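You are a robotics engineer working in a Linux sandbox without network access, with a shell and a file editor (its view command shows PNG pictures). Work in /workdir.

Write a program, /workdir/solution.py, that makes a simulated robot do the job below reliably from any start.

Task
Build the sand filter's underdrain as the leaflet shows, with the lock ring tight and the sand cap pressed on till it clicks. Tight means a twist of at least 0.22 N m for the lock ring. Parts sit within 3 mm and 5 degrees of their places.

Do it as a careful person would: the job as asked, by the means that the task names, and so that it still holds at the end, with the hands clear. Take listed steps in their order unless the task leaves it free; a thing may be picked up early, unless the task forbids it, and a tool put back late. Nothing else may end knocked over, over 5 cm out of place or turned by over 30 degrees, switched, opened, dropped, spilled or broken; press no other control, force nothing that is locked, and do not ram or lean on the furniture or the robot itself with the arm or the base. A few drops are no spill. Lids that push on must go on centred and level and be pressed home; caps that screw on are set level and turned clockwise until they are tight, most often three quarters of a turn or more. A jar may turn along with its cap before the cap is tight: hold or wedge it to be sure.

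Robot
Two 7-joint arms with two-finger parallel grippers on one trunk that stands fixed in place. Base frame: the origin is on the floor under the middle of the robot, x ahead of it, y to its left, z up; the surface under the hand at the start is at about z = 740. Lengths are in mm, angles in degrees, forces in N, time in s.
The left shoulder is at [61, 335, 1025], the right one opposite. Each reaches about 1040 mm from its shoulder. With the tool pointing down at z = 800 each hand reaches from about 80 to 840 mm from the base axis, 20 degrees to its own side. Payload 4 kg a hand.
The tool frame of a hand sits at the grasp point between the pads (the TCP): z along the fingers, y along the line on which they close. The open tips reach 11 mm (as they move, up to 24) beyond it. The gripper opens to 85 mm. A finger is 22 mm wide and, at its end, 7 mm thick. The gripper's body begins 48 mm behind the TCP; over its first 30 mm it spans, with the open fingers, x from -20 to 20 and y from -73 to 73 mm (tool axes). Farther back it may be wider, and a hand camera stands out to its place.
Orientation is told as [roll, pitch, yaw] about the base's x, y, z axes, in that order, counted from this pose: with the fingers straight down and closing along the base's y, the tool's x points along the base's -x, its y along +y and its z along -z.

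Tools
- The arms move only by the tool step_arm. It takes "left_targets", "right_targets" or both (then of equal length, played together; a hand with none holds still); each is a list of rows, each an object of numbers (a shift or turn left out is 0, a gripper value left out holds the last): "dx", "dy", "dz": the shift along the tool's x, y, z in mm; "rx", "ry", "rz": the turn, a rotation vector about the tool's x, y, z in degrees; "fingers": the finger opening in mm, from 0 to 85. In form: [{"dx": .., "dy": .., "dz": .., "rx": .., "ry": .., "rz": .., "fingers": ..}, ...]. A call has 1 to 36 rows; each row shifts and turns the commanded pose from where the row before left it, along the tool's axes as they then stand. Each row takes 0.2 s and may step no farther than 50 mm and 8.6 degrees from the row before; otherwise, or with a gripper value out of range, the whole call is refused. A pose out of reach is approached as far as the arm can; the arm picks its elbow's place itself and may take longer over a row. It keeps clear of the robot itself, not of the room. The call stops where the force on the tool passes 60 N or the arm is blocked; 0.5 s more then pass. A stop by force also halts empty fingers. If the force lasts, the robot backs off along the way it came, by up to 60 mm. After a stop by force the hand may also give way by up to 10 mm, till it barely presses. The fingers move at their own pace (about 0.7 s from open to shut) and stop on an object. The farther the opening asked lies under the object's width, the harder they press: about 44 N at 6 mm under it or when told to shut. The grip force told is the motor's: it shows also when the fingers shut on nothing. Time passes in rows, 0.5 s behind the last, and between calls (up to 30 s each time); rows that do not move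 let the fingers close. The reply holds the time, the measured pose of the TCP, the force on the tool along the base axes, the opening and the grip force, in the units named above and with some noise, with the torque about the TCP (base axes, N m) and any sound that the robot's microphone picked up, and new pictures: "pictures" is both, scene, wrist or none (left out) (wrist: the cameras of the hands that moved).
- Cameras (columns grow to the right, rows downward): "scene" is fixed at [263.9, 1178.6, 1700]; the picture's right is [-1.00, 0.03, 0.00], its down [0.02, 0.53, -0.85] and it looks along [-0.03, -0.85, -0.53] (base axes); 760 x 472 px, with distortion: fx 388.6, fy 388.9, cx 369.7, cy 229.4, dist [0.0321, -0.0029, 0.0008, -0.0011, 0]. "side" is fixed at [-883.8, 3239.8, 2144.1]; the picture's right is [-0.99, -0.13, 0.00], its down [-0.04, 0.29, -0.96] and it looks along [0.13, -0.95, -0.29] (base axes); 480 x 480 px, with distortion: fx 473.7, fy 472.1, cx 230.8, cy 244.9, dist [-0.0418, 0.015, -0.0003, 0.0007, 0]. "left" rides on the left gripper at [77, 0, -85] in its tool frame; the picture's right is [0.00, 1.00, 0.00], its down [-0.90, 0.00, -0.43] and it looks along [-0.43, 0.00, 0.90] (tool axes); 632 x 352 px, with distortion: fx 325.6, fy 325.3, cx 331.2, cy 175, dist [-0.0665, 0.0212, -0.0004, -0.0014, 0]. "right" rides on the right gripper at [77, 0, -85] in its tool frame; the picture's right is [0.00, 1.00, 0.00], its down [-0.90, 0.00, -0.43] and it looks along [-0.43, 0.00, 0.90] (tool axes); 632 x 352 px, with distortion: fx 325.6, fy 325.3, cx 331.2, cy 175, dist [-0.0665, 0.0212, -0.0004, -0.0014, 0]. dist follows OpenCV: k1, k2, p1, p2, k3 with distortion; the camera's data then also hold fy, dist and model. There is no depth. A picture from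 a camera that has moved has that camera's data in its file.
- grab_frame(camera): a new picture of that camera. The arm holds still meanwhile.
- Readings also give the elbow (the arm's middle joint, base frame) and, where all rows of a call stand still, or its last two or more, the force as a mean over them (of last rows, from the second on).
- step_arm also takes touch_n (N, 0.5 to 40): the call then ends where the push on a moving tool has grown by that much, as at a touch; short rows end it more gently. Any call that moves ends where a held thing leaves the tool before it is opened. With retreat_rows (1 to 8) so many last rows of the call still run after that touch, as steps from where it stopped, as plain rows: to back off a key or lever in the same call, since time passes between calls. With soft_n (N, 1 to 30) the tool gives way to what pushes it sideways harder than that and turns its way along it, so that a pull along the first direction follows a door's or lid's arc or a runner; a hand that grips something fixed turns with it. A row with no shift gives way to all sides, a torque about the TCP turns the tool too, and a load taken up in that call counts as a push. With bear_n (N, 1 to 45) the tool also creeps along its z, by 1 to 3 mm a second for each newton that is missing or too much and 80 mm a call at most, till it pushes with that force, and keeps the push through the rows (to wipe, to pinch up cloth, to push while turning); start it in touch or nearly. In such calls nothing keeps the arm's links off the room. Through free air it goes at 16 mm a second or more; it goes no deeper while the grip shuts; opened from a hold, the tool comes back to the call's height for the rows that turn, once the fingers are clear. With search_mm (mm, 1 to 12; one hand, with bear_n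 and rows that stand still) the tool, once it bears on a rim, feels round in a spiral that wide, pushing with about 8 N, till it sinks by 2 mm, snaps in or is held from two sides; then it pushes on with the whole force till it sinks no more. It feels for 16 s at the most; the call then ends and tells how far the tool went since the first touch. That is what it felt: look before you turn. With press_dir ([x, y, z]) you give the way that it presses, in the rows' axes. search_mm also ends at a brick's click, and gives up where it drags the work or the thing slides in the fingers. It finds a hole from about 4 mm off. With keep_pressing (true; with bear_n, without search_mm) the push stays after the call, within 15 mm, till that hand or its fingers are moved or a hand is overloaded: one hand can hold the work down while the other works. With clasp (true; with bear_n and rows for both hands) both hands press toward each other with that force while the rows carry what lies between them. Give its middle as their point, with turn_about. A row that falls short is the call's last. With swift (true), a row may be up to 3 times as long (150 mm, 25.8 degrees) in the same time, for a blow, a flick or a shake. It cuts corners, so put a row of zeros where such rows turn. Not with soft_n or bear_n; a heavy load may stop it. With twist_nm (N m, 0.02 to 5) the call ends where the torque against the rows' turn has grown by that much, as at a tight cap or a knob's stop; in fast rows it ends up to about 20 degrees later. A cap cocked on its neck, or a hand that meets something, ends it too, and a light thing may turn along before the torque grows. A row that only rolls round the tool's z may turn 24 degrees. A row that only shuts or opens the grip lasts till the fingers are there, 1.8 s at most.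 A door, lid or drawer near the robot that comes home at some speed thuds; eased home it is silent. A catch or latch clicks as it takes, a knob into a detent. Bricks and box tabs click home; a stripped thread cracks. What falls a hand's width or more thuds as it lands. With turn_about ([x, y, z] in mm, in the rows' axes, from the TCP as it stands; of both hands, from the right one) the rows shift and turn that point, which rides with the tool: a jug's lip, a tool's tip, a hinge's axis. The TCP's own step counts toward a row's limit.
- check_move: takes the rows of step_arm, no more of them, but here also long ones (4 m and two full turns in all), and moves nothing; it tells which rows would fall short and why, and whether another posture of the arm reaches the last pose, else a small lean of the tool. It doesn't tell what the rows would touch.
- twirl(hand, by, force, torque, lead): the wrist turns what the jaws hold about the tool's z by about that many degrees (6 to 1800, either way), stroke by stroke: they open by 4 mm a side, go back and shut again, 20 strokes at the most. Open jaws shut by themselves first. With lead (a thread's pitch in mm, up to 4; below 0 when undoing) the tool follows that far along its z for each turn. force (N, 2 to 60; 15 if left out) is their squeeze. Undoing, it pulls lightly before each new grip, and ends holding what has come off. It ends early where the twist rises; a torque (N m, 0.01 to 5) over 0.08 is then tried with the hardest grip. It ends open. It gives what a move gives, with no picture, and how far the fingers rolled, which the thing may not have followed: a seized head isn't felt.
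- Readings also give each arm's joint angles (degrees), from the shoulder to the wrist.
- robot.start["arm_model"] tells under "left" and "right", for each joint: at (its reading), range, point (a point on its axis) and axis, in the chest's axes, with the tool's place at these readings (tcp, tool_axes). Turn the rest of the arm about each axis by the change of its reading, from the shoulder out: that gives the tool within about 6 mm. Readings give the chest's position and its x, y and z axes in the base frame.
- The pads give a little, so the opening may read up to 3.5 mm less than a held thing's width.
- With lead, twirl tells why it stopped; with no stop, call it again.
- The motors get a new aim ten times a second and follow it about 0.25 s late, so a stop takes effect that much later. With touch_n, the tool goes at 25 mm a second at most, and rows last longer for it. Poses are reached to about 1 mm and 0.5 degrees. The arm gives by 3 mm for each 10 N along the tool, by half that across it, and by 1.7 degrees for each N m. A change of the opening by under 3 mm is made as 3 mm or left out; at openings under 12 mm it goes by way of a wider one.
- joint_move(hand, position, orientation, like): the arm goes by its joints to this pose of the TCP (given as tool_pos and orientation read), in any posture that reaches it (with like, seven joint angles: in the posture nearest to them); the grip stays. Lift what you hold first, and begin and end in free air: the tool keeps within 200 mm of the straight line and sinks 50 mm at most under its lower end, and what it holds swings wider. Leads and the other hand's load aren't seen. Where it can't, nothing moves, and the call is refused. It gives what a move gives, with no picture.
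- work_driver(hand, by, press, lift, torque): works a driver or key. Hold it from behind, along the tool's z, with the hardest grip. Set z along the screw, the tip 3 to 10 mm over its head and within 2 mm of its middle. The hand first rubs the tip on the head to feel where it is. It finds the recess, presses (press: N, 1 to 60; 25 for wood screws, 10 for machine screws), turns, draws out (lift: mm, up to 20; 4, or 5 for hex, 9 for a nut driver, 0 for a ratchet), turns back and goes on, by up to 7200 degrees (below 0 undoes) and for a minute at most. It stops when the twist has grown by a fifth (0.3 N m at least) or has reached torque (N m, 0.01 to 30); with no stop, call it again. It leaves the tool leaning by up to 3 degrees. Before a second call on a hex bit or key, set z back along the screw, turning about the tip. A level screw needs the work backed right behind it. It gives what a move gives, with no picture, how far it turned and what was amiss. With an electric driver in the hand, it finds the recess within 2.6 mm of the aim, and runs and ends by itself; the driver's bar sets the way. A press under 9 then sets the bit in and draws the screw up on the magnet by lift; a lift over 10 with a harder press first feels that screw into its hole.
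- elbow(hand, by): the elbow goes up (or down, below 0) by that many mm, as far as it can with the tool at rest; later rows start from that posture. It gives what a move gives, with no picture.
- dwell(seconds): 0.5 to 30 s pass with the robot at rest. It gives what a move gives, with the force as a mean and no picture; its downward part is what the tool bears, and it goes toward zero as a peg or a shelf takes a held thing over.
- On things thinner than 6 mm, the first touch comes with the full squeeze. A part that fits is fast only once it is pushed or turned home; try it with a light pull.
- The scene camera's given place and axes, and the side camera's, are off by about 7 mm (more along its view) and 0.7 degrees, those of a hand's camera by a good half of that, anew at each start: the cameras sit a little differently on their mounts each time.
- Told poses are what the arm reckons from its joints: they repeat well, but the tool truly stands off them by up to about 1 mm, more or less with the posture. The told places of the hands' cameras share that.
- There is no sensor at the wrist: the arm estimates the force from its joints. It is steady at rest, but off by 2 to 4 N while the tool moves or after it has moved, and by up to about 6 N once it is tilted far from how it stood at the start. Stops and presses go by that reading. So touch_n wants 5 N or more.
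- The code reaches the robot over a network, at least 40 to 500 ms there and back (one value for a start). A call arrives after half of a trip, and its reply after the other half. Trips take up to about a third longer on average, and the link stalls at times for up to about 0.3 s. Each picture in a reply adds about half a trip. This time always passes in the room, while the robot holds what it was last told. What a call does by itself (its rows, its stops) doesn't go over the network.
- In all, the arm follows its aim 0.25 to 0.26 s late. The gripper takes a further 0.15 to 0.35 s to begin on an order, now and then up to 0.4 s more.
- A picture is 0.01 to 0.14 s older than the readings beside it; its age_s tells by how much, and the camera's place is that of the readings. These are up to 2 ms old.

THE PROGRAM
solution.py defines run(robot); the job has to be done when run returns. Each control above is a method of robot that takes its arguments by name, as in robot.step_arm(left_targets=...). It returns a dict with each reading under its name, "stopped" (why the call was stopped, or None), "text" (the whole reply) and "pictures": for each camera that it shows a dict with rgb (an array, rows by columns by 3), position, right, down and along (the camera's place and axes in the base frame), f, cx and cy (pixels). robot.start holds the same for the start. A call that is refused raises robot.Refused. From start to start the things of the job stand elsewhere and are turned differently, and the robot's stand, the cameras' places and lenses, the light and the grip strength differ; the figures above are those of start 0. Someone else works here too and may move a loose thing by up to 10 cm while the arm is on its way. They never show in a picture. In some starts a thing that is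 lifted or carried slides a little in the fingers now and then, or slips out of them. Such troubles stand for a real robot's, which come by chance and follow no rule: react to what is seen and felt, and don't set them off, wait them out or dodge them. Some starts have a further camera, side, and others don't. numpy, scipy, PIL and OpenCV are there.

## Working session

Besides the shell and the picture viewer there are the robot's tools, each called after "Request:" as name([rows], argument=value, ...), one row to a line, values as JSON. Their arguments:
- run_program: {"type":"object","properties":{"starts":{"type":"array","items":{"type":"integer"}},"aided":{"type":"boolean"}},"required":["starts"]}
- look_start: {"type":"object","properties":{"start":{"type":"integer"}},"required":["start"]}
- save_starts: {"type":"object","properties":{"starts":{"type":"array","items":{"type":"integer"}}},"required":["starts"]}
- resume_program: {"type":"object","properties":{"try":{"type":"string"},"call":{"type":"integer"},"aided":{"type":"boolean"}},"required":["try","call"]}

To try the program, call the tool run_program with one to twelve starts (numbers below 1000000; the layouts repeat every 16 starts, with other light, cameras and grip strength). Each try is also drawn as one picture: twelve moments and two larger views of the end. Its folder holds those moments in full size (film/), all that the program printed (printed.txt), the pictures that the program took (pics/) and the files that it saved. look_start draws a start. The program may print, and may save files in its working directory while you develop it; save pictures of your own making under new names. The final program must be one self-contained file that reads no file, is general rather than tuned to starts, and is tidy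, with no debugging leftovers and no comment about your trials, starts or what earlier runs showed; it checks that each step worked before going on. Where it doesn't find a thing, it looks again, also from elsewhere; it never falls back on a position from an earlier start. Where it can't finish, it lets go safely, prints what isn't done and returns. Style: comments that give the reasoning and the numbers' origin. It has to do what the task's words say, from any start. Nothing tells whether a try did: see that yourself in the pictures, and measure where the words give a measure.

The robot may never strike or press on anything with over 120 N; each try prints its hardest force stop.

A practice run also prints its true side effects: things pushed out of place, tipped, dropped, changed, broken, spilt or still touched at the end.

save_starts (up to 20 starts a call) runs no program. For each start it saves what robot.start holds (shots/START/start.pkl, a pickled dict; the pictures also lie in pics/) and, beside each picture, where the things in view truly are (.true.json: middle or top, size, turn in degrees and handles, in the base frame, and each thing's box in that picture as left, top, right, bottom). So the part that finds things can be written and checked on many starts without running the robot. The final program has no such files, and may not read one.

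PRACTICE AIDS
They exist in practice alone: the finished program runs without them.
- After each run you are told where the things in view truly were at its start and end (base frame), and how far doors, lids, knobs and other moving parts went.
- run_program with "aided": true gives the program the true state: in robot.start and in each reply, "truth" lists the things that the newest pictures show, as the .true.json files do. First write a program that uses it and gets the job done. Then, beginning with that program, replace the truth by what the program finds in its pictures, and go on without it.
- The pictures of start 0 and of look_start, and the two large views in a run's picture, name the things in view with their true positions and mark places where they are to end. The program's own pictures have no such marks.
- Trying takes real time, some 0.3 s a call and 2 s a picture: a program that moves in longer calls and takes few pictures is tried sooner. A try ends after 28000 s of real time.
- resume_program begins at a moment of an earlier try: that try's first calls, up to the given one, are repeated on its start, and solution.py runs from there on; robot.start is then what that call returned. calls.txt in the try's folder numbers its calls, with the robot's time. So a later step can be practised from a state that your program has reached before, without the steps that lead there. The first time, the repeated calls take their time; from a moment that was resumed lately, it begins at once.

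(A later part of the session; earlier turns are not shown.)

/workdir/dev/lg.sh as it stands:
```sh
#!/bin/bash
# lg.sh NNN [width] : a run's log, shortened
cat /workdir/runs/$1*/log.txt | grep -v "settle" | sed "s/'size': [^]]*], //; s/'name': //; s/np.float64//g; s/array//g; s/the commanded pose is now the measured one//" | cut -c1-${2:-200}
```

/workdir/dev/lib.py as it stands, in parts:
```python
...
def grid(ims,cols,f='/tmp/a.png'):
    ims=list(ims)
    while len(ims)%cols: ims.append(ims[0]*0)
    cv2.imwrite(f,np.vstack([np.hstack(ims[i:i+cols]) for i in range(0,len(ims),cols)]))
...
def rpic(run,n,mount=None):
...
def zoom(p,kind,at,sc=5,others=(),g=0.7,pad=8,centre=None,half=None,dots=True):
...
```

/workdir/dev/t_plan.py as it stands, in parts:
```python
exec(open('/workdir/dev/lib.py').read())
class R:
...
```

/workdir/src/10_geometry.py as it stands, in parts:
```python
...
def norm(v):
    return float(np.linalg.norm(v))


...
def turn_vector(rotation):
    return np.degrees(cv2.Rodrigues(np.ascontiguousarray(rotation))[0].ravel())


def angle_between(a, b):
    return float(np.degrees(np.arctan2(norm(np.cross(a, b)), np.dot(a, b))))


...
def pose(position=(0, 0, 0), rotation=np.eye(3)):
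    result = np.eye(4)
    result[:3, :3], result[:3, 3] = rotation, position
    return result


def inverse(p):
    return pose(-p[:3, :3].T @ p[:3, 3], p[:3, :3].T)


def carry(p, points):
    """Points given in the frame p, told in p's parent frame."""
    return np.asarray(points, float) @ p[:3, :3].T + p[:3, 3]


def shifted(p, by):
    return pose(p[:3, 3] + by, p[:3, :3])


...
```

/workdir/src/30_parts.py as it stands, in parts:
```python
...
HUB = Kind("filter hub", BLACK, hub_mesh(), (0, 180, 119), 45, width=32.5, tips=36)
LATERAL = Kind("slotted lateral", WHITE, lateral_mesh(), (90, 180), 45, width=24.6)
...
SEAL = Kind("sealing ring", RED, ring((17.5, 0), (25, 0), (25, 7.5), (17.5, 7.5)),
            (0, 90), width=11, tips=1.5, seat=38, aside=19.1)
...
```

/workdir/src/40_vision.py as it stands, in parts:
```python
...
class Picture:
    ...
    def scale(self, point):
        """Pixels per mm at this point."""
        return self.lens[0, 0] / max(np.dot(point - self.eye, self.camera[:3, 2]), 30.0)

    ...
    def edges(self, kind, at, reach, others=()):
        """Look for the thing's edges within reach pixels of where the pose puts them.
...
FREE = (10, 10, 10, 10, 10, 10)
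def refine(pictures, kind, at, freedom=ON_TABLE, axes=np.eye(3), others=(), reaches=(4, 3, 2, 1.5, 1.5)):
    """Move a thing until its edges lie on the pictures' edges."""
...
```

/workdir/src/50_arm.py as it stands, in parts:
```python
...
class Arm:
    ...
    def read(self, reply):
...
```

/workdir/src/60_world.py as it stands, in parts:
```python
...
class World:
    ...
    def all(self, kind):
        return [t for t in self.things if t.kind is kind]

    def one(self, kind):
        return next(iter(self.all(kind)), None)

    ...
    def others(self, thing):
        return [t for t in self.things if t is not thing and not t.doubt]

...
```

```bash
cd /workdir && dev/lg.sh 026_start2 200 | awk 'NR>45' | grep -v TRUE | grep -B14 -A16 "SETBACK" | head -120
```

```text
[200]    grip [ 0.39 -0.   14.22] free 0.87 0.62 [-0.26 -0.    0.05] [ 0.02  0.94 -0.02] 23.8
[200]    refit filter hub 0.9 0.44 [530.91 -59.89 740.08] moved [0.72 0.06 0.  ] -0.19
[206]    mid None [-6.32  0.32  1.23]
[207]    down [0.08 0.1  0.1 ] [0.1 0.6 0.2] [18.4, 49.7, -5.5, 85.0, 7.5, 45.3, 89.8]
[210]   pic 36 right [ 577.4 -152.2  839.1]
[210]    seated 0.77 0.96 [-0.   -1.32  0.08] 0.84
[210] STATE s03 calls 96
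[215] PICK slotted lateral [651.08  82.75 754.25] left cost 8.38 rpy [  0.  -0. -84.] twist -119.05
[219]   pic 37 left [653.   62.  836.8]
[223]   pic 38 left [653.2  83.3 766.9]
[223]    at grasp 0.95 0.87 shift [ 0.14  0.26 -0.08] [ 0.   -0.61 -0.05] in tool [-0.62  0.01 12.65] q [34.1, 62.8, 28.5, 58.6, -27.9, 64.7, -103.3]
[225]    closed 23.8 32.4 [0.1 0.1 2.1]
[226] INSERT 5 twist -119.0
[229]    follow left {} [562.3 -53.9 867.9] F [-1.2 -0.4 -0.2] open 13.9 stopped in row 7 (left hand): the held thing left the tool; 
[229] SETBACK left hand: stopped in row 7 (left hand): the held thing left the tool; 
[229] STATE s04 calls 104
[231]   pic 39 left [562.5 -53.6 867.9]
[237] PICK slotted lateral [658.09 -16.73 754.08] right cost 8.02 rpy [  0.  -0. -51.] twist -101.21
[241]   pic 40 right [670.3 -32.4 835.5]
[246]   pic 41 right [657.9 -16.6 767. ]
[246]    at grasp 0.93 0.81 shift [-0.32  0.1  -0.07] [ 0.   -1.06 -0.01] in tool [-0.17  0.31 12.92] q [23.7, 66.7, -11.7, 46.1, 11.7, 68.1, 96.4]
[247]    closed 23.8 35.3 [-1.7  0.4  0.2]
[248] INSERT 7 twist -137.6
[251]   pic 42 right [611.2 -85.8 808.6]
[251]    grip [-0.23 -0.   13.02] free 0.9 0.6 [-0.11  0.02  1.  ] [ 0.    0.39 -0.06] 23.8
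[251]    refit filter hub 0.82 0.44 [531.07 -60.02 740.08] moved [ 0.16 -0.13  0.  ] 0.16
[256]    mid None [-6.27  0.07  0.62]
[257]    down [0.54 0.08 0.7 ] [-0.8 -1.2  5.4] [15.3, 57.3, -17.9, 69.9, 18.6, 55.2, 126.3]
[261]   pic 43 right [629.7 -91.6 833.9]
[261]    seated 0.72 0.97 [ 0.   -0.    0.02] 0.08
[261] STATE s05 calls 123
--
[313] STATE s07 calls 155
[318] PICK slotted lateral [756.97 238.33 754.25] left cost 6.06 rpy [  0.  -0. 175.] twist -2.85
[322]   pic 52 left [736.6 239.7 836.4]
[327]   pic 53 left [758.9 239.2 766.9]
[327]    at grasp 0.92 0.88 shift [-0.02 -0.32  0.16] [ 0.   -0.02  0.01] in tool [ 0.12  0.7  12.65] q [11.7, 72.2, 17.9, 32.8, -17.3, 76.5, 3.3]
[329]    closed 23.8 32.2 [-0.9  0.6  0.1]
[330] INSERT 3 twist -25.4
[334]   pic 54 left [450.3 -33.1 808.2]
[334]    grip [ 0.02 -0.   13.15] free 0.85 0.68 [-0.23  0.45 -0.13] [-0.03 -0.02  0.04] 23.8
[334]    refit filter hub 0.88 0.41 [530.97 -59.64 740.25] moved [-0.4  -0.26  0.  ] -0.51
[339]    mid None [-5.98 -0.54  1.07]
[341]    down [-0.37  0.09 -0.42] [1.2 0.1 1. ] [51.6, 49.0, 14.9, 88.0, -15.7, 44.9, -12.0]
[344]   pic 55 left [432.  -26.2 837.2]
[344]    seated 0.53 1.0 [-0.    0.61  0.47] 0.18
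[344] SETBACK a lateral doesn't lie in its notch
[344] STATE s08 calls 171
[346]   pic 56 left [432.3 -26.6 837. ]
[351]   pic 57 left [ 393.7  -74.6 1040.2]
[351] STATE s09 calls 176
[351] PICK slotted lateral [450.76 -34.21 754.25] left cost 0.53 rpy [  0.  -0. 163.] twist -26.63
[356]   pic 58 left [431.7 -28.1 836.8]
[361]   pic 59 left [450.2 -34.6 767.2]
[361]    at grasp 0.94 0.81 shift [-0.28  0.13  0.17] [ 0.   -0.07 -0.05] in tool [ 0.3  -0.43 12.95] q [51.6, 49.0, 14.9, 87.8, -16.0, 45.3, -13.5]
[363]    closed 24.1 31.6 [-0.7 -1.7  1.2]
[364] INSERT 3 twist -24.87
[365]   pic 60 left [451.  -33.1 807. ]
[365]    grip [ 0.02 -0.   13.25] free 0.9 0.67 [0.09 0.11 0.46] [-0.    0.13 -0.23] 24.1
[365]    refit filter hub 0.87 0.38 [531.26 -59.23 740.25] moved [0.29 0.4  0.  ] 0.29
[370]    mid None [-5.98 -0.06  1.02]
[372]    down [0.12 0.19 0.41] [-1.  -2.2  1.5] [51.0, 48.9, 14.1, 87.9, -15.2, 45.1, -12.5]
[375]   pic 61 left [430.7 -26.3 836.8]
--
[496]   pic 80 left [484.1 -19.2 854.5]
[496]    grip [-0.09  0.   27.75] free 0.79 0.75 [ 0.33  0.3  -0.41] [ 0.04 -0.03 -0.  ] 51.5
[496]    refit filter hub 0.64 0.47 [531.72 -59.36 740.25] moved [-0.24  0.49  0.  ] -0.36
[496]    refit spigot's mouth 1.0 1.0 [531.76 -59.45 740.25] moved [ 0.04 -0.09  0.  ] 0.0
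[503]    lowered [ -1.11   0.17 -39.09] height 24.91 seat 24.3 [-0.4 -1.2  0.5]
[506]   pic 81 left [515.6 -45.4 861.2]
[506]    seated 0.92 0.81 [-0.   -0.64 -0.32] 0.93
[506] STATE s15 calls 268
[511] PICK sealing ring [ 411.03 -351.66  743.83] right cost 6.01 rpy [  0.  -0. 180.] twist 0.42
[515]   pic 82 right [ 390.6 -332.1  836.3]
[519]   pic 83 right [ 411.6 -332.1  766.3]
[519]    at grasp 0.88 0.77 shift [-0.66  0.48  0.26] [-0.   -1.06 -0.  ] in tool [-0.36 18.87 26.12] q [12.5, 35.6, 18.1, 124.9, -27.9, 23.4, 28.6]
[521]    closed 9.9 39.2 [-0.1  1.5 -0.3]
[523]    follow right {} [ 437.1 -238.2  812.9] F [ 0.6  0.3 -0.4] open 0.0 stopped in row 3 (right hand): the held thing left the tool; 
[523] SETBACK right hand: stopped in row 3 (right hand): the held thing left the tool; 
[523] STATE s16 calls 276
[525]   pic 84 right [ 437.4 -237.7  812.8]
[525] PICK sealing ring [ 419.9  -324.1   743.83] right cost 0.1 rpy [  0.  -0. 180.] twist 4.81
[528]   pic 85 right [ 399.4 -304.5  836.3]
[532]   pic 86 right [ 419.5 -304.5  765.8]
[532]    at grasp 0.93 0.79 shift [-0.42  0.05  0.56] [-0.01 -1.05 -0.  ] in tool [ 0.45 18.87 25.75] q [17.0, 36.2, 18.0, 123.3, -26.3, 24.2, 22.1]
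[534]    closed 9.9 38.5 [ 0.7  1.  -0.2]
[537]   pic 87 right [484.4 -64.3 851.3]
[537]    grip [ 0.58 19.1  26.02] free 0.93 0.62 [-1.52  0.35  0.57] [ 0.   -0.32 -0.  ] 9.9
[537]    refit hub cover 0.84 0.82 [532.08 -60.36 764.38] moved [ 0.36 -0.94  0.  ] 0.0
[537]    refit spigot's mouth 0.97 1.0 [531.62 -60.1  740.08] moved [-0.5   0.29  0.  ] 0.0
[549]   pic 88 right [505.4 -54.7 898. ]
[549]    seated 0.96 0.85 [-0.5   0.52 -0.54] 2.43
[549] STATE s17 calls 297
[549] PICK lock ring [ 368.92 -129.68  748.08] right cost 0.08 rpy [   0.   -0. -150.] twist 3.83
[551]   pic 89 right [ 350.6 -139.2  834. ]
--
[745] PICK standpipe [ 490.71 -428.73  827.58] right cost 0.05 rpy [  0.  -0. 165.] twist 2.67
[749]   pic 95 right [ 471.5 -424.1  966.8]
[753]   pic 96 right [ 491.6 -428.1  896. ]
[753]    at grasp 0.85 0.93 shift [-0.53  0.09  0.38] [-0.05 -0.19 -0.  ] in tool [ -0.47   0.24 155.92] q [-39.3, 33.6, -39.9, 99.4, 25.4, 56.3, -25.3]
[755]    closed 24.8 35.6 [ 0.2  1.9 -0.2]
[759]   pic 97 right [500.7 -76.3 983.1]
[759]    grip [ -0.57   0.   156.32] free 0.89 0.62 [-0.08 -0.04 -0.05] [-0.07 -0.03  0.  ] 24.8
[759]    refit lock ring 0.96 0.86 [530.67 -59.63 786.08] moved [-0.31 -0.02  0.  ] 0.0
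[766]    lowered [ -0.07   0.63 -30.14] height 33.86 seat 34 [ 1.2  1.2 -0.5]
[769]   pic 98 right [512.7 -69.2 999.7]
[769]    seated 0.74 0.81 [ 2.73  0.29 -3.78] 1.28
[769] STATE s20 calls 459
[769] PICK diffuser basket [ 522.63 -323.93  756.08] right cost 0.03 rpy [  0.  -0. 180.] twist 1.39
[772]   pic 99 right [ 501.6 -323.9  844.9]
[777] SETBACK the fingers met something on their way down
[777] Traceback (most recent call last):
  File "solution.py", line 2008, in run
    try: _run(robot)
         ~~~~^^^^^^^
  File "solution.py", line 1925, in run
    job.build()
    ~~~~~~~~~^^
  File "solution.py", line 1905, in build
    mark(self) #D
```

```bash
cd /workdir && dev/lg.sh 026_start4 200 | grep -B16 -A14 "SETBACK the filter\|SETBACK a lat\|SETBACK the seal\|SETBACK left" | head -150
```

```text
[170]   pic 28 left [652.8  74.7 777.1]
[170]    at grasp 0.91 1.0 shift [ 0.44 -0.48 -0.9 ] [ 0.01 -0.6   0.  ] in tool [-0.08  0.35 37.39] q [22.5, 60.7, -2.0, 56.8, 2.1, 62.6, 5.7]
[172]    closed 57.6 21.9 [ 2.3 -2.3  4.4]
[172] RELOCATE
[174]   pic 29 left [680.9 140.1 802.2]
[174]    grip [-0.2   0.   37.69] free 0.93 0.8 [-0.34  0.45  0.37] [-0.02 -0.18  0.  ] 57.6
[177]    set down 24.8 [680.23 139.88 739.35] wanted [680.   140.   739.71]
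[179]   pic 30 left [662.6 150.  846.7]
[179] STATE s02 calls 78
[179] PICK filter hub [778.78  59.82 771.71] left cost 32.15 rpy [  0.  16. 165.] twist -7.64
[181]   pic 31 left [740.9  69.5 863.3]
[185]   pic 32 left [777.2  60.4 801.4]
[185]    at grasp 0.8 0.79 shift [0.09 0.01 0.05] [0.   0.36 0.03] in tool [-16.19   0.33  59.53] q [21.9, 65.6, 2.0, 42.9, -0.1, 55.7, -6.3]
[186]    closed 32.3 21.6 [ 1.3 -1.6  4.6]
[189]   pic 33 left [538.6   0.7 827.4]
[189]    grip [-16.16  -0.    59.43] free 0.45 0.68 [-0.09 -0.12  9.91] [-0.01 -1.16 -0.02] 29.7
[189] SETBACK the filter hub isn't in the fingers as it was taken
[189] STATE s03 calls 86
[194]    follow left {} [565.   70.6 850.2] F [ 2.1 -1.1  3.3] open 19.1 stopped in row 4 (left hand): the held thing left the tool; 
[194] SETBACK left hand: stopped in row 4 (left hand): the held thing left the tool; 
[194] STATE s04 calls 89
[196]   pic 34 left [565.3  70.2 850.1]
[200]   pic 35 left [ 523.5   14.9 1040.2]
[200] STATE s05 calls 94
[200] PICK filter hub [538.79   1.74 771.71] left cost 0.1 rpy [  0.  -0. 150.] twist -4.8
[204]   pic 36 left [521.4  11.5 869.7]
[208]   pic 37 left [538.8   2.7 799.7]
[208]    at grasp 0.8 0.84 shift [-0.3  -0.21 -0.2 ] [-0.07  0.44  0.08] in tool [ 0.53 -0.13 59.99] q [31.8, 50.6, -4.5, 75.3, 4.1, 54.1, -7.4]
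[209]    closed 32.3 21.7 [ 1.7 -4.1  3.6]
[211]   pic 38 left [539.6  -0.3 826.2]
[211]    grip [ 0.48 -0.   60.29] free 0.84 0.71 [-0.17  0.08  0.02] [ 0.08  0.   -0.05] 32.3
[214]    set down 26.4 [540.38  -0.28 739.49] wanted [540.     0.   740.55]
[217]   pic 39 left [521.6   9.2 869.2]
[217] STATE s06 calls 106
--
[264]   pic 47 left [453.4 -54.9 834.6]
[264]    seated 0.78 0.95 [-0.   -0.64 -0.58] 0.09
[264] STATE s08 calls 139
[264] PICK slotted lateral [632.3  402.4  753.71] left cost 1.92 rpy [ 0. -0. 91.] twist 96.12
[268]   pic 48 left [633.5 422.2 834.3]
[272]   pic 49 left [632.6 402.7 766. ]
[272]    at grasp 0.98 0.87 shift [-0.53  0.19 -0.15] [ 0.   -0.2   0.02] in tool [ 0.3   0.14 12.29] q [-18.4, 55.4, -21.6, 76.4, 22.9, 52.4, 80.8]
[273]    closed 23.5 19.4 [ 0.9 -1.6  3.5]
[274] INSERT 1 twist 75.61
[277]   pic 50 left [560.3  82.3 808.9]
[277]    grip [ 0.31 -0.   12.39] free 0.94 0.59 [-0.02 -0.25  0.17] [ 0.    0.18 -0.04] 23.5
[277]    refit filter hub 0.94 0.46 [540.53   0.   740.55] moved [-0.47 -0.37  0.  ] -0.49
[280]    mid None [-6.44 -0.2   1.12]
[281]    down [ 0.66 -1.37 -0.1 ] [ 0.1 -1.2  7. ] [14.2, 53.9, -22.8, 80.8, 24.5, 50.3, 58.9]
[284]   pic 51 left [564.8 101.5 833.9]
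[284]    seated 0.45 0.98 [-0.   -0.12  0.39] 0.04
[284] SETBACK a lateral doesn't lie in its notch
[284] STATE s09 calls 153
[286]   pic 52 left [564.3 101.9 832.7]
[289]   pic 53 left [ 517.2   25.7 1039.2]
[289] STATE s10 calls 158
[289] PICK slotted lateral [560.33  81.45 753.71] left cost 1.54 rpy [ 0. -0. 76.] twist 76.98
[292]   pic 54 left [566.1 101.5 836.3]
[296]   pic 55 left [560.9  81.6 766.7]
[296]    at grasp 0.94 0.78 shift [ 0.22 -0.02 -0.24] [ 0.    0.06 -0.2 ] in tool [-0.46 -0.08 12.99] q [13.9, 53.7, -22.7, 80.9, 23.8, 50.1, 60.1]
[297]    closed 24.0 18.2 [ 0.7 -3.9  2.6]
[298] INSERT 1 twist 76.07
[299]   pic 56 left [559.3  81.  807.3]
[299]    grip [-0.41 -0.   13.39] free 0.96 0.6 [-0.24 -0.07  0.58] [-0.   -0.16 -0.07] 24.0
[299]    refit filter hub 0.93 0.44 [541.11   0.38 740.55] moved [0.58 0.37 0.  ] -0.15
[304]    mid None [-5.23  0.37  0.84]
--
[501]   pic 92 right [495.8   1.9 852.9]
[501]    grip [-0.14 19.1  26.18] free 0.98 0.59 [ 0.8   0.61 -0.29] [-0.01  0.15  0.  ] 10.8
[501]    refit hub cover 0.86 0.8 [543.49  -1.   764.85] moved [0.38 0.32 0.  ] 0.0
[501]    refit spigot's mouth 1.0 1.0 [543.28  -1.47 741.39] moved [-0.14 -0.42  0.  ] 0.0
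[509]   pic 93 right [517.6   8.  898.3]
[509]    seated 0.49 0.85 [0.08 0.36 0.46] 2.3
[509]       TRUE {'filter hub', 'centre': [543.0, -1.0, 772.0], 'yaw': -14.0, 'tilt': 0, 'foot_top_z': [740.0, 804.0]}
[509]       TRUE {'sealing ring', 'centre': [543.0, -2.0, 799.0], 'yaw': -121.0, 'tilt': 14, 'foot_top_z': [788.0, 811.0]}
[511]   pic 94 right [526.5 -22.4 897.8]
[511]    seated 0.48 0.85 [-0.88  0.56  0.73] 2.23
[511]       TRUE {'filter hub', 'centre': [543.0, -1.0, 772.0], 'yaw': -14.0, 'tilt': 0, 'foot_top_z': [740.0, 804.0]}
[511]       TRUE {'sealing ring', 'centre': [543.0, -2.0, 799.0], 'yaw': -121.0, 'tilt': 14, 'foot_top_z': [788.0, 811.0]}
[514]   pic 95 right [517.7   8.  898.3]
[514]    seated 0.46 0.84 [0.86 0.44 2.4 ] 9.92
[514]       TRUE {'filter hub', 'centre': [543.0, -1.0, 772.0], 'yaw': -14.0, 'tilt': 0, 'foot_top_z': [740.0, 804.0]}
[514]       TRUE {'sealing ring', 'centre': [543.0, -2.0, 799.0], 'yaw': -121.0, 'tilt': 14, 'foot_top_z': [788.0, 811.0]}
[514] SETBACK the sealing ring isn't on its seat
[514] STATE s20 calls 318
[516]   pic 96 right [517.6   8.1 898.2]
[519]   pic 97 right [ 572.7  -64.3 1041.2]
[525]   pic 98 right [ 494.    48.5 1040.2]
[529]   pic 99 right [ 527.9  -12.8 1022.5]
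[543]   pic 100 left [ 521.7   81.4 1100.8]
[546]   pic 101 left [ 350.1  441.1 1100. ]
[548]   pic 102 left [ 561.4  420.7 1099.1]
[550]   pic 103 left [ 420.1  271.  1100. ]
[555]   pic 104 left [ 481.7  251.6 1099.2]
[557]   pic 105 left [ 789.8  221.4 1098.7]
[566]   pic 106 right [ 520.3  -79.9 1100.5]
[568]   pic 107 right [ 351.4 -441.7 1100.9]
[571]   pic 108 right [ 561.3 -419.8 1100.1]
```

```bash
cd /workdir && cat dev/lib.py dev/mont.py dev/ed.py; python3 dev/mont.py /tmp/m.png 2 1 - runs/026_start4/p092.png runs/026_start4/p093.png runs/026_start4/p094.png runs/026_start4/p095.png runs/026_start4/p033.png runs/026_start4/p051.png; dev/lg.sh 026_start4 200 | sed -n '/PICK sealing/,/pic 93/p'; grep -A12 "pic 92" runs/026_start4/log.txt | cut -c1-200
```

```text
import pickle,json,glob,time,sys,os
for _f in sorted(glob.glob('/workdir/src/*.py')): exec(compile(open(_f).read(),_f,'exec'))
np.set_printoptions(precision=2,suppress=True,linewidth=160)
PAL=np.array([(255,255,255),(200,150,170),(30,30,30),(0,0,255),(0,140,255),(0,230,230),(0,200,0),(255,60,0),(120,110,50),(90,0,90)],np.uint8)
def load(f): return pickle.load(open(f,'rb'))
def start_pic(s,h):
    st=load(f'/workdir/shots/{s}/start.pkl')
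    return Picture(st['pictures'][h],pose(st[h+'_tool_pos'],from_rpy(*st[h+'_orientation'])),st[h+'_opening'],GIVEN_MOUNT)
def overlay(p,items,sc=1,cls=False):
    im=PAL[p.classes] if cls else np.ascontiguousarray(p.data['rgb'][:,:,::-1])
    im=cv2.resize(im,None,fx=sc,fy=sc,interpolation=cv2.INTER_CUBIC)
    for k,at in items:
        e=p.edges(k,at,2)
        for q,o in zip(p.project(e.points),e.offset): cv2.circle(im,tuple(np.round((q+.5)*sc-.5).astype(int).tolist()),0 if sc<2 else 1,(0,255,255) if abs(o)<1 else (255,0,255),-1)
    return im
def grid(ims,cols,f='/tmp/a.png'):
    ims=list(ims)
    while len(ims)%cols: ims.append(ims[0]*0)
    cv2.imwrite(f,np.vstack([np.hstack(ims[i:i+cols]) for i in range(0,len(ims),cols)]))
def log(*a): pass
KINDS={k.name:k for k in PARTS+(HOLDER,LEAFLET)}
def rpic(run,n,mount=None):
    "picture n of a run, and the World as it stood before it"
    f='/workdir/runs/%s/p%03d'%(run,n); d=load(f+'.pkl'); data=dict(d['data'],rgb=cv2.imread(f+'.png')[:,:,::-1].copy())
    p=Picture(data,d['tool'],d['opening'],mount if mount is not None else GIVEN_MOUNT if d['mount'] is None else d['mount']); p.side=d['side']; p.n=n; p.opening=d['opening']; p.mount=d['mount']
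    w=World(); w.table,w.border=d['table'],d['border']; w.held=None
    for n_,at,b,dd,h in d['things']:
        t=Thing(KINDS[n_],at); t.built_in,t.doubt=b,dd; w.things.append(t)
        if h: w.held=t
    return p,w
def zoom(p,kind,at,sc=5,others=(),g=0.7,pad=8,centre=None,half=None,dots=True):
    px=p.project(carry(at,kind.mesh.points)); lo=px.min(0)-pad; hi=px.max(0)+pad
    if half: c=p.project(carry(at,[kind.middle if centre is None else centre]))[0]; lo,hi=c-half,c+half
    lo=np.floor(lo).astype(int); sz=(np.array([2*half]*2) if half else np.ceil(hi).astype(int)-lo)
    im=np.ascontiguousarray(p.data['rgb'][:,:,::-1]); im=cut(im,lo,sz[::-1]); im=(255*(im/255.)**g).astype(np.uint8)
    im=cv2.resize(im,None,fx=sc,fy=sc,interpolation=cv2.INTER_CUBIC)
    e=p.edges(kind,at,2,others)
    if dots:
        for q,o,w_,c in zip(p.project(e.points),e.offset,e.weight,e.contour): cv2.circle(im,tuple(np.round((q-lo+.5)*sc-.5).astype(int).tolist()),1,((0,255,255) if c else (0,255,0)) if abs(o)<1 and w_>.3 else (255,0,255),-1)
    return im
import sys,cv2,numpy as np
# mont.py out cols scale x0,y0,x1,y1 files...
out,cols,sc,box=sys.argv[1],int(sys.argv[2]),float(sys.argv[3]),sys.argv[4]
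ims=[]
for f in sys.argv[5:]:
    i=cv2.imread(f)
    if box!='-':
        x0,y0,x1,y1=map(int,box.split(',')); i=i[y0:y1,x0:x1]
    import os
    g=float(os.environ.get('G',1)); i=(255*(i/255.)**g).astype(np.uint8)
    i=cv2.resize(i,None,fx=sc,fy=sc,interpolation=cv2.INTER_CUBIC if sc>1 else cv2.INTER_AREA)
    if ims and i.shape!=ims[0].shape: i=cv2.resize(i,ims[0].shape[1::-1])
    cv2.putText(i,f.split('/')[-1][:-4],(3,13),0,0.45,(0,255,255),1); ims.append(i)
while len(ims)%cols: ims.append(ims[0]*0)
cv2.imwrite(out,np.vstack([np.hstack(ims[i:i+cols]) for i in range(0,len(ims),cols)]))
def sub(f,a,b):
    f='/workdir/'+f; s=open(f).read(); assert s.count(a)==1,(f,s.count(a),a); open(f,'w').write(s.replace(a,b))
def between(f,a,b,new):
    "replace from the start of a up to (not including) b"
    f='/workdir/'+f; s=open(f).read(); assert s.count(a)==1,(f,s.count(a),a); i=s.index(a); j=s.index(b,i+1) if b else len(s); open(f,'w').write(s[:i]+new+s[j:])
[490] PICK sealing ring [ 548.69 -175.81  744.3 ] right cost 0.4 rpy [  0.  -0. 180.] twist 20.09
[492]   pic 90 right [ 529.1 -156.6  836.8]
[497]   pic 91 right [ 548.8 -156.5  766.8]
[497]    at grasp 0.91 0.76 shift [-0.45  0.29  0.64] [-0.01 -1.49 -0.  ] in tool [-0.04 19.17 26.28] q [17.8, 47.3, -2.8, 90.9, 3.3, 41.9, -22.3]
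[498]    closed 10.8 21.6 [-1.1  1.1  0.1]
[501]   pic 92 right [495.8   1.9 852.9]
[501]    grip [-0.14 19.1  26.18] free 0.98 0.59 [ 0.8   0.61 -0.29] [-0.01  0.15  0.  ] 10.8
[501]    refit hub cover 0.86 0.8 [543.49  -1.   764.85] moved [0.38 0.32 0.  ] 0.0
[501]    refit spigot's mouth 1.0 1.0 [543.28  -1.47 741.39] moved [-0.14 -0.42  0.  ] 0.0
[509]   pic 93 right [517.6   8.  898.3]
[501]   pic 92 right [495.8   1.9 852.9]
[501]    grip [-0.14 19.1  26.18] free 0.98 0.59 [ 0.8   0.61 -0.29] [-0.01  0.15  0.  ] 10.8
[501]    refit hub cover 0.86 0.8 [543.49  -1.   764.85] moved [0.38 0.32 0.  ] 0.0
[501]    refit spigot's mouth 1.0 1.0 [543.28  -1.47 741.39] moved [-0.14 -0.42  0.  ] 0.0
[502]      settle [-0.18  0.15 -0.32]
[509]   pic 93 right [517.6   8.  898.3]
[509]    seated 0.49 0.85 [0.08 0.36 0.46] 2.3
[509]       TRUE {'name': 'filter hub', 'centre': [543.0, -1.0, 772.0], 'size': [90.0, 90.0, 64.0], 'yaw': -14.0, 'tilt': 0, 'foot_top_z': [740.0, 804.0]}
[509]       TRUE {'name': 'sealing ring', 'centre': [543.0, -2.0, 799.0], 'size': [50.0, 50.0, 8.0], 'yaw': -121.0, 'tilt': 14, 'foot_top_z': [788.0, 811.0]}
[511]   pic 94 right [526.5 -22.4 897.8]
[511]    seated 0.48 0.85 [-0.88  0.56  0.73] 2.23
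[511]       TRUE {'name': 'filter hub', 'centre': [543.0, -1.0, 772.0], 'size': [90.0, 90.0, 64.0], 'yaw': -14.0, 'tilt': 0, 'foot_top_z': [740.0, 804.0]}
[511]       TRUE {'name': 'sealing ring', 'centre': [543.0, -2.0, 799.0], 'size': [50.0, 50.0, 8.0], 'yaw': -121.0, 'tilt': 14, 'foot_top_z': [788.0, 811.0]}
```

View /tmp/m.png

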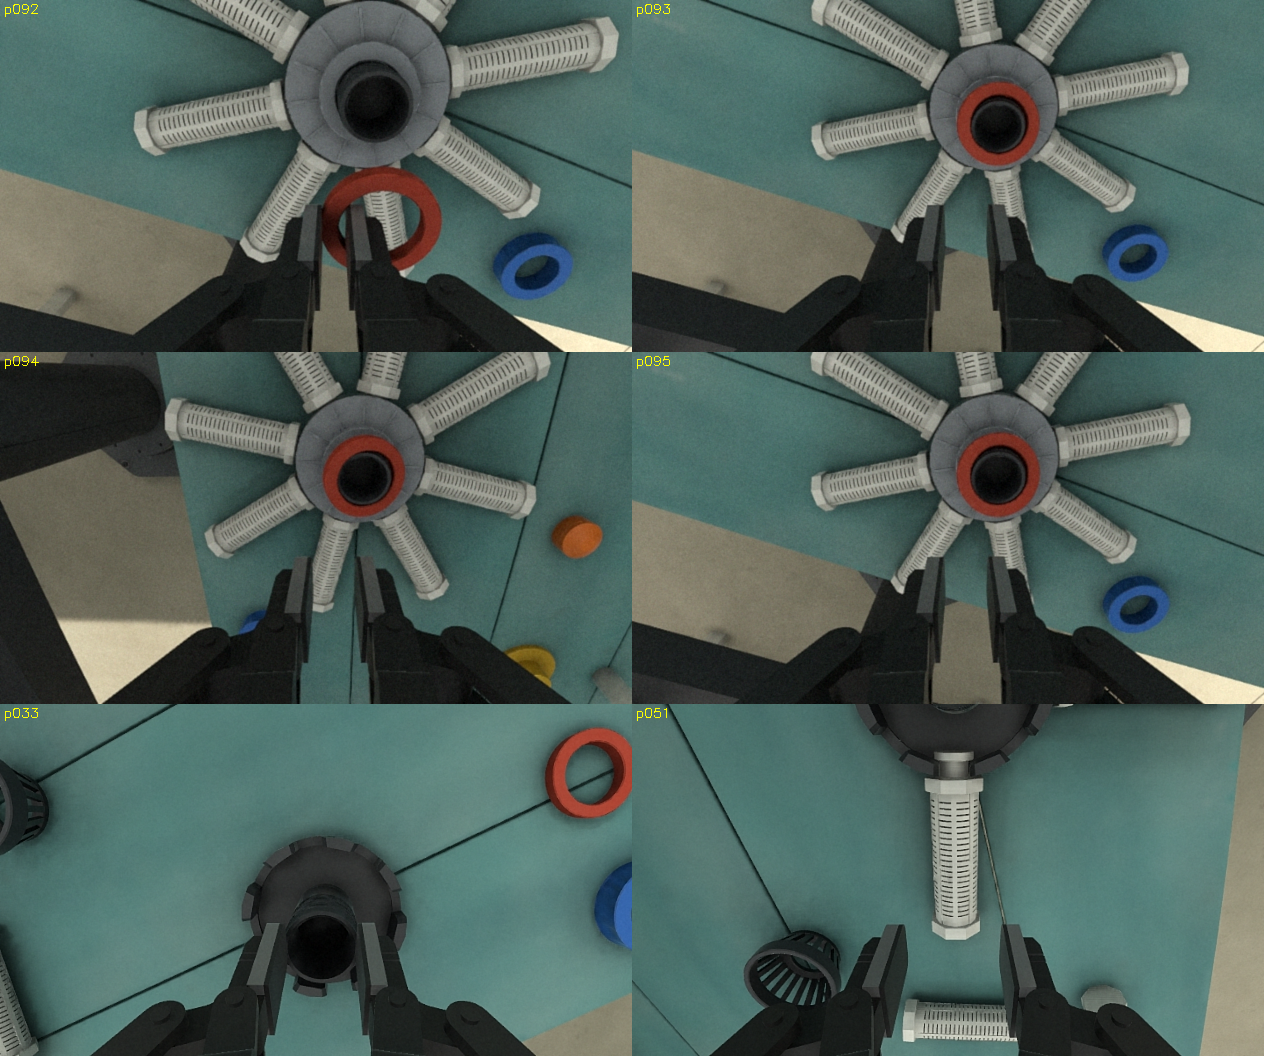

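```bash
cd /workdir && export OMP_NUM_THREADS=1 OPENBLAS_NUM_THREADS=1 && cat > /tmp/t1.py <<'E'
exec(open('/workdir/dev/lib.py').read())
ims=[]
for run,n in (('026_start4',51),('026_start2',55),('026_start2',43),('026_start4',47)):
    p,w=rpic(run,n)
    t=min(w.all(LATERAL),key=lambda t:norm(t.middle-p.tool[:3,3]))
    f=refine([p],LATERAL,t.pose,others=w.others(t)); g=refine([p],LATERAL,t.pose,FREE,others=w.others(t))
    print(f.support,g.support,(g.pose[:3,3]-f.pose[:3,3]), turn_vector(g.pose[:3,:3]@f.pose[:3,:3].T)@f.pose[:3,:3], t.pose[2,3]-w.table)
    e=p.edges(LATERAL,f.pose,3); loc=carry(inverse(f.pose),e.points); m=e.contour&(np.abs(loc[:,2])<30)
    print('  tube offsets',np.median(e.offset[m&(loc[:,1]>0)]),np.median(e.offset[m&(loc[:,1]<0)]),p.scale(t.middle))
    ims.append(zoom(p,LATERAL,f.pose,4,w.others(t),half=110)[:,280:600])
grid(ims,4)
ps=[rpic('026_start4',n) for n in (93,94,95)]; w=ps[0][1]; ps=[p for p,_ in ps]; t=w.one(SEAL)
f=refine(ps,SEAL,shifted(t.pose,Z*16),FREE,others=w.others(t),reaches=(8,5,3,2,1.5,1.5))
print(f.support,f.pose[:3,3]-w.one(HUB).pose[:3,3],angle_between(f.pose[:3,2],Z),f.pose[:3,2]@ps[0].tool[:3,:3])
E
python3 /tmp/t1.py
```

```text
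0.841394068294541 0.8390963859083247 [ 0.04  0.07 -0.16] [-0.01 -0.22 -0.58] 13.926546518762848
  tube offsets -0.13234452903270721 0.14051029831171036 1.8428321165032622
0.5136908513849432 0.510153005245646 [-0.29  0.09 -1.14] [ 0.14 -0.74  1.68] 14.233286755041263
  tube offsets -0.7157503366470337 -1.1840834617614746 1.8735009613342575
0.7708755436858568 0.7867558611570483 [ 0.2  -0.08 -0.45] [ 0.   -0.46 -0.27] 13.603424463943156
  tube offsets -0.1635367050766945 0.11313330382108688 1.9159919487107067
0.8404869467525159 0.8144705084305776 [-0.22 -0.11 -0.68] [ 0.   -0.4  -0.28] 13.722202867497003
  tube offsets 0.2748139575123787 -0.08584271743893623 1.8308452384626803
0.8997555012224939 [-0.04 -0.46 54.2 ] 13.246093150901071 [ 0.2   0.1  -0.97]
```

View /tmp/a.png

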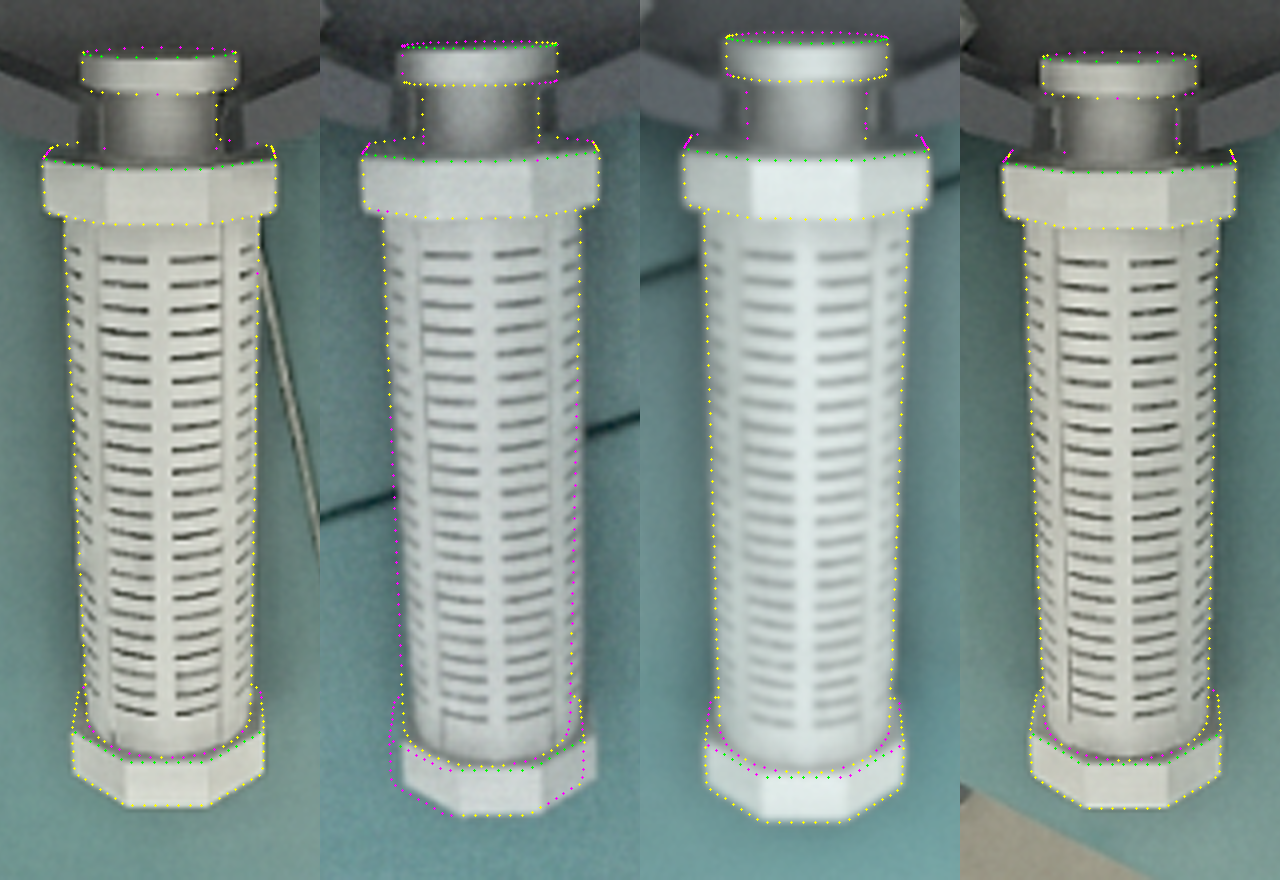

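```bash
cd /workdir && for r in 023_start3 025_start1 026_start2 026_start4; do echo $r; grep -E "PICK|seated|lowered" runs/$r/log.txt | awk '/PICK/{k=$3" "$4} /seated|lowered/{if (k!="slotted lateral") print "  ",k,$0}' | cut -c1-130; done; cp -r src /tmp/src_026; cat dev/t_plan.py | head -40
```

```text
023_start3
   sealing ring [507]    seated 0.94 0.67 [ 0.31 -0.6  36.37] 2.14
   lock ring [530]    lowered [ 0.3   0.58 -8.6 ] height 55.56 seat 46 [0.9 0.2 1. ]
   lock ring [537]    seated 0.96 0.83 [-0.31 -0.16 52.88] 1.09
   standpipe [ [698]    lowered [ -1.52  -0.84 -32.54] height 31.63 seat 4 [0.7 0.2 1.5]
   standpipe [ [701]    seated 0.75 0.83 [-0.84  0.93 36.  ] 0.49
   diffuser basket [724]    lowered [ -0.7   -0.34 -57.4 ] height 149.23 seat 120 [1.1 0.2 1.3]
   diffuser basket [727]    seated 0.84 0.91 [ -1.63   0.39 147.68] 2.67
   diffuser shield [749]    lowered [ -0.76  -0.35 -25.42] height 181.2 seat 152 [0.5 0.9 2.3]
   diffuser shield [752]    seated 0.81 0.77 [ -1.3    0.88 179.57] 2.17
   sand cap [774]    lowered [-0.49 -0.03 -8.66] height 197.96 seat 165 [-1.   1.1  1.4]
   sand cap [777]    seated 0.99 1.0 [ -1.19   1.05 197.21] 0.63
025_start1
   hub cover [452]    lowered [ -0.35   0.45 -39.79] height 24.83 seat 24.3 [ 0.9 -1.3  1.1]
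   hub cover [456]    seated 0.93 0.82 [ 0.27 -0.57  1.04] 0.6
   sealing ring [484]    seated 0.95 0.85 [ 0.35 -0.4  -0.55] 1.87
   lock ring [504]    lowered [ 0.79 -0.4  -2.74] height 61.88 seat 46 [-0.8  0.7 -0.7]
   lock ring [513]    lowered [-0.36  0.28 -9.45] height 55.17 seat 46 [-1.4 -0.9  4.6]
   lock ring [519]    seated 0.97 0.84 [0.19 0.28 0.33] 0.74
   standpipe [ [685]    lowered [ -0.36   0.07 -32.07] height 32.56 seat 34 [-0.3  1.4 -0.9]
   standpipe [ [688]    seated 0.61 0.83 [-0.19 -0.77 -0.25] 0.28
   diffuser basket [724]    lowered [ -0.21   0.22 -60.18] height 148.82 seat 149 [-0.9  2.   0.6]
   diffuser basket [726]    seated 0.92 0.91 [ 0.03 -0.53  0.56] 2.54
   diffuser shield [745]    lowered [ -0.67   0.28 -27.54] height 181.46 seat 181 [-0.5  0.9 -0.4]
   diffuser shield [748]    seated 0.82 0.83 [ 0.24 -0.46 -0.07] 1.5
   sand cap [765]    lowered [ -1.28  -0.51 -10.97] height 198.04 seat 197.5 [-0.7  0.3  0.2]
   sand cap [767]    seated 1.0 1.0 [-0.38  0.04  1.13] 1.05
   sand cap [775]    seated 1.0 1.0 [-0.39 -0.02  0.49] 1.11
026_start2
   hub cover [503]    lowered [ -1.11   0.17 -39.09] height 24.91 seat 24.3 [-0.4 -1.2  0.5]
   hub cover [506]    seated 0.92 0.81 [-0.   -0.64 -0.32] 0.93
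   sealing ring [549]    seated 0.96 0.85 [-0.5   0.52 -0.54] 2.43
   lock ring [570]    lowered [ 0.12  0.14 -9.33] height 54.67 seat 46 [1.3 0.6 0.6]
   lock ring [578]    seated 0.93 0.83 [-0.55  0.19  0.39] 0.64
   standpipe [ [766]    lowered [ -0.07   0.63 -30.14] height 33.86 seat 34 [ 1.2  1.2 -0.5]
   standpipe [ [769]    seated 0.74 0.81 [ 2.73  0.29 -3.78] 1.28
026_start4
   hub cover [488]    lowered [ -0.08   0.04 -39.5 ] height 25.34 seat 24.3 [0.3 2.4 1.8]
   hub cover [490]    seated 0.93 0.81 [ 0.2  -0.13  0.14] 0.48
   sealing ring [509]    seated 0.49 0.85 [0.08 0.36 0.46] 2.3
   sealing ring [511]    seated 0.48 0.85 [-0.88  0.56  0.73] 2.23
   sealing ring [514]    seated 0.46 0.84 [0.86 0.44 2.4 ] 9.92
exec(open('/workdir/dev/lib.py').read())
class R:
    class Refused(Exception): pass
def truth_world(n):
    th={}
    for s in range(n,56,16):
        for f in glob.glob(f'/workdir/shots/{s}/pics/*.true.json'):
            d=json.load(open(f)); d=d.get('things',d) if isinstance(d,dict) else d
            for t in d:
                c=t.get('centre',t.get('middle'))
                if t['name'] in KINDS and c and not any(k[0]==t['name'] and norm(np.subtract(k[1],c))<8 for k in th): th[(t['name'],tuple(c))]=t
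    w=World()
    for (name,c),t in th.items():
        k=KINDS[name]
        if k is LEAFLET: at=pose(np.array([c[0],c[1],740.])-level(wrap(t['yaw']+90,180))*96,turn(Z*wrap(t['yaw']+90,180)))
        else: at=k.resting(np.array([c[0],c[1],740.]),k.tilts[0],t['yaw'])
        w.things.append(Thing(k,at))
    return w
if __name__=='__main__':
  border=load('/workdir/runs/023_start3/s0.state')['border']; print(border.min(0),border.max(0))
  for n in range(16):
    r=R(); r.start=load(f'/workdir/shots/{n}/start.pkl'); j=Job(r); j.world=w=truth_world(n); w.border=border
    t0=time.time(); j.choose_site(); out=[]
    for t in j.loose():
        g=j.best_grasp(t,max_lean=0); ga=g or j.best_grasp(t); tag=''
        if t.kind is not HUB and j.in_star(t,j.site[:3,3]): tag+='*'
        if g is None: tag+='(none)' if ga is None else '(lean%d)'%angle_between(ga.tool[:3,2],-Z)
        if tag and ga:
            a=ga.arm; a.held=t; a.grip=inverse(ga.tool)@t.pose
            try: j.free_spot(a)
            except Setback: tag+='NOSPOT'
            a.held=None
        if tag: out.append(t.kind.name.split()[-1 if t.kind not in(SEAL,LOCK) else 0]+tag)
    print(n,len(w.things),j.site[:2,3],'leaflet',w.one(LEAFLET) and (w.one(LEAFLET).pose[:2,3].round(),round(heading(w.one(LEAFLET).pose[:3,0]))),out,'%.0fs'%(time.time()-t0))
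```

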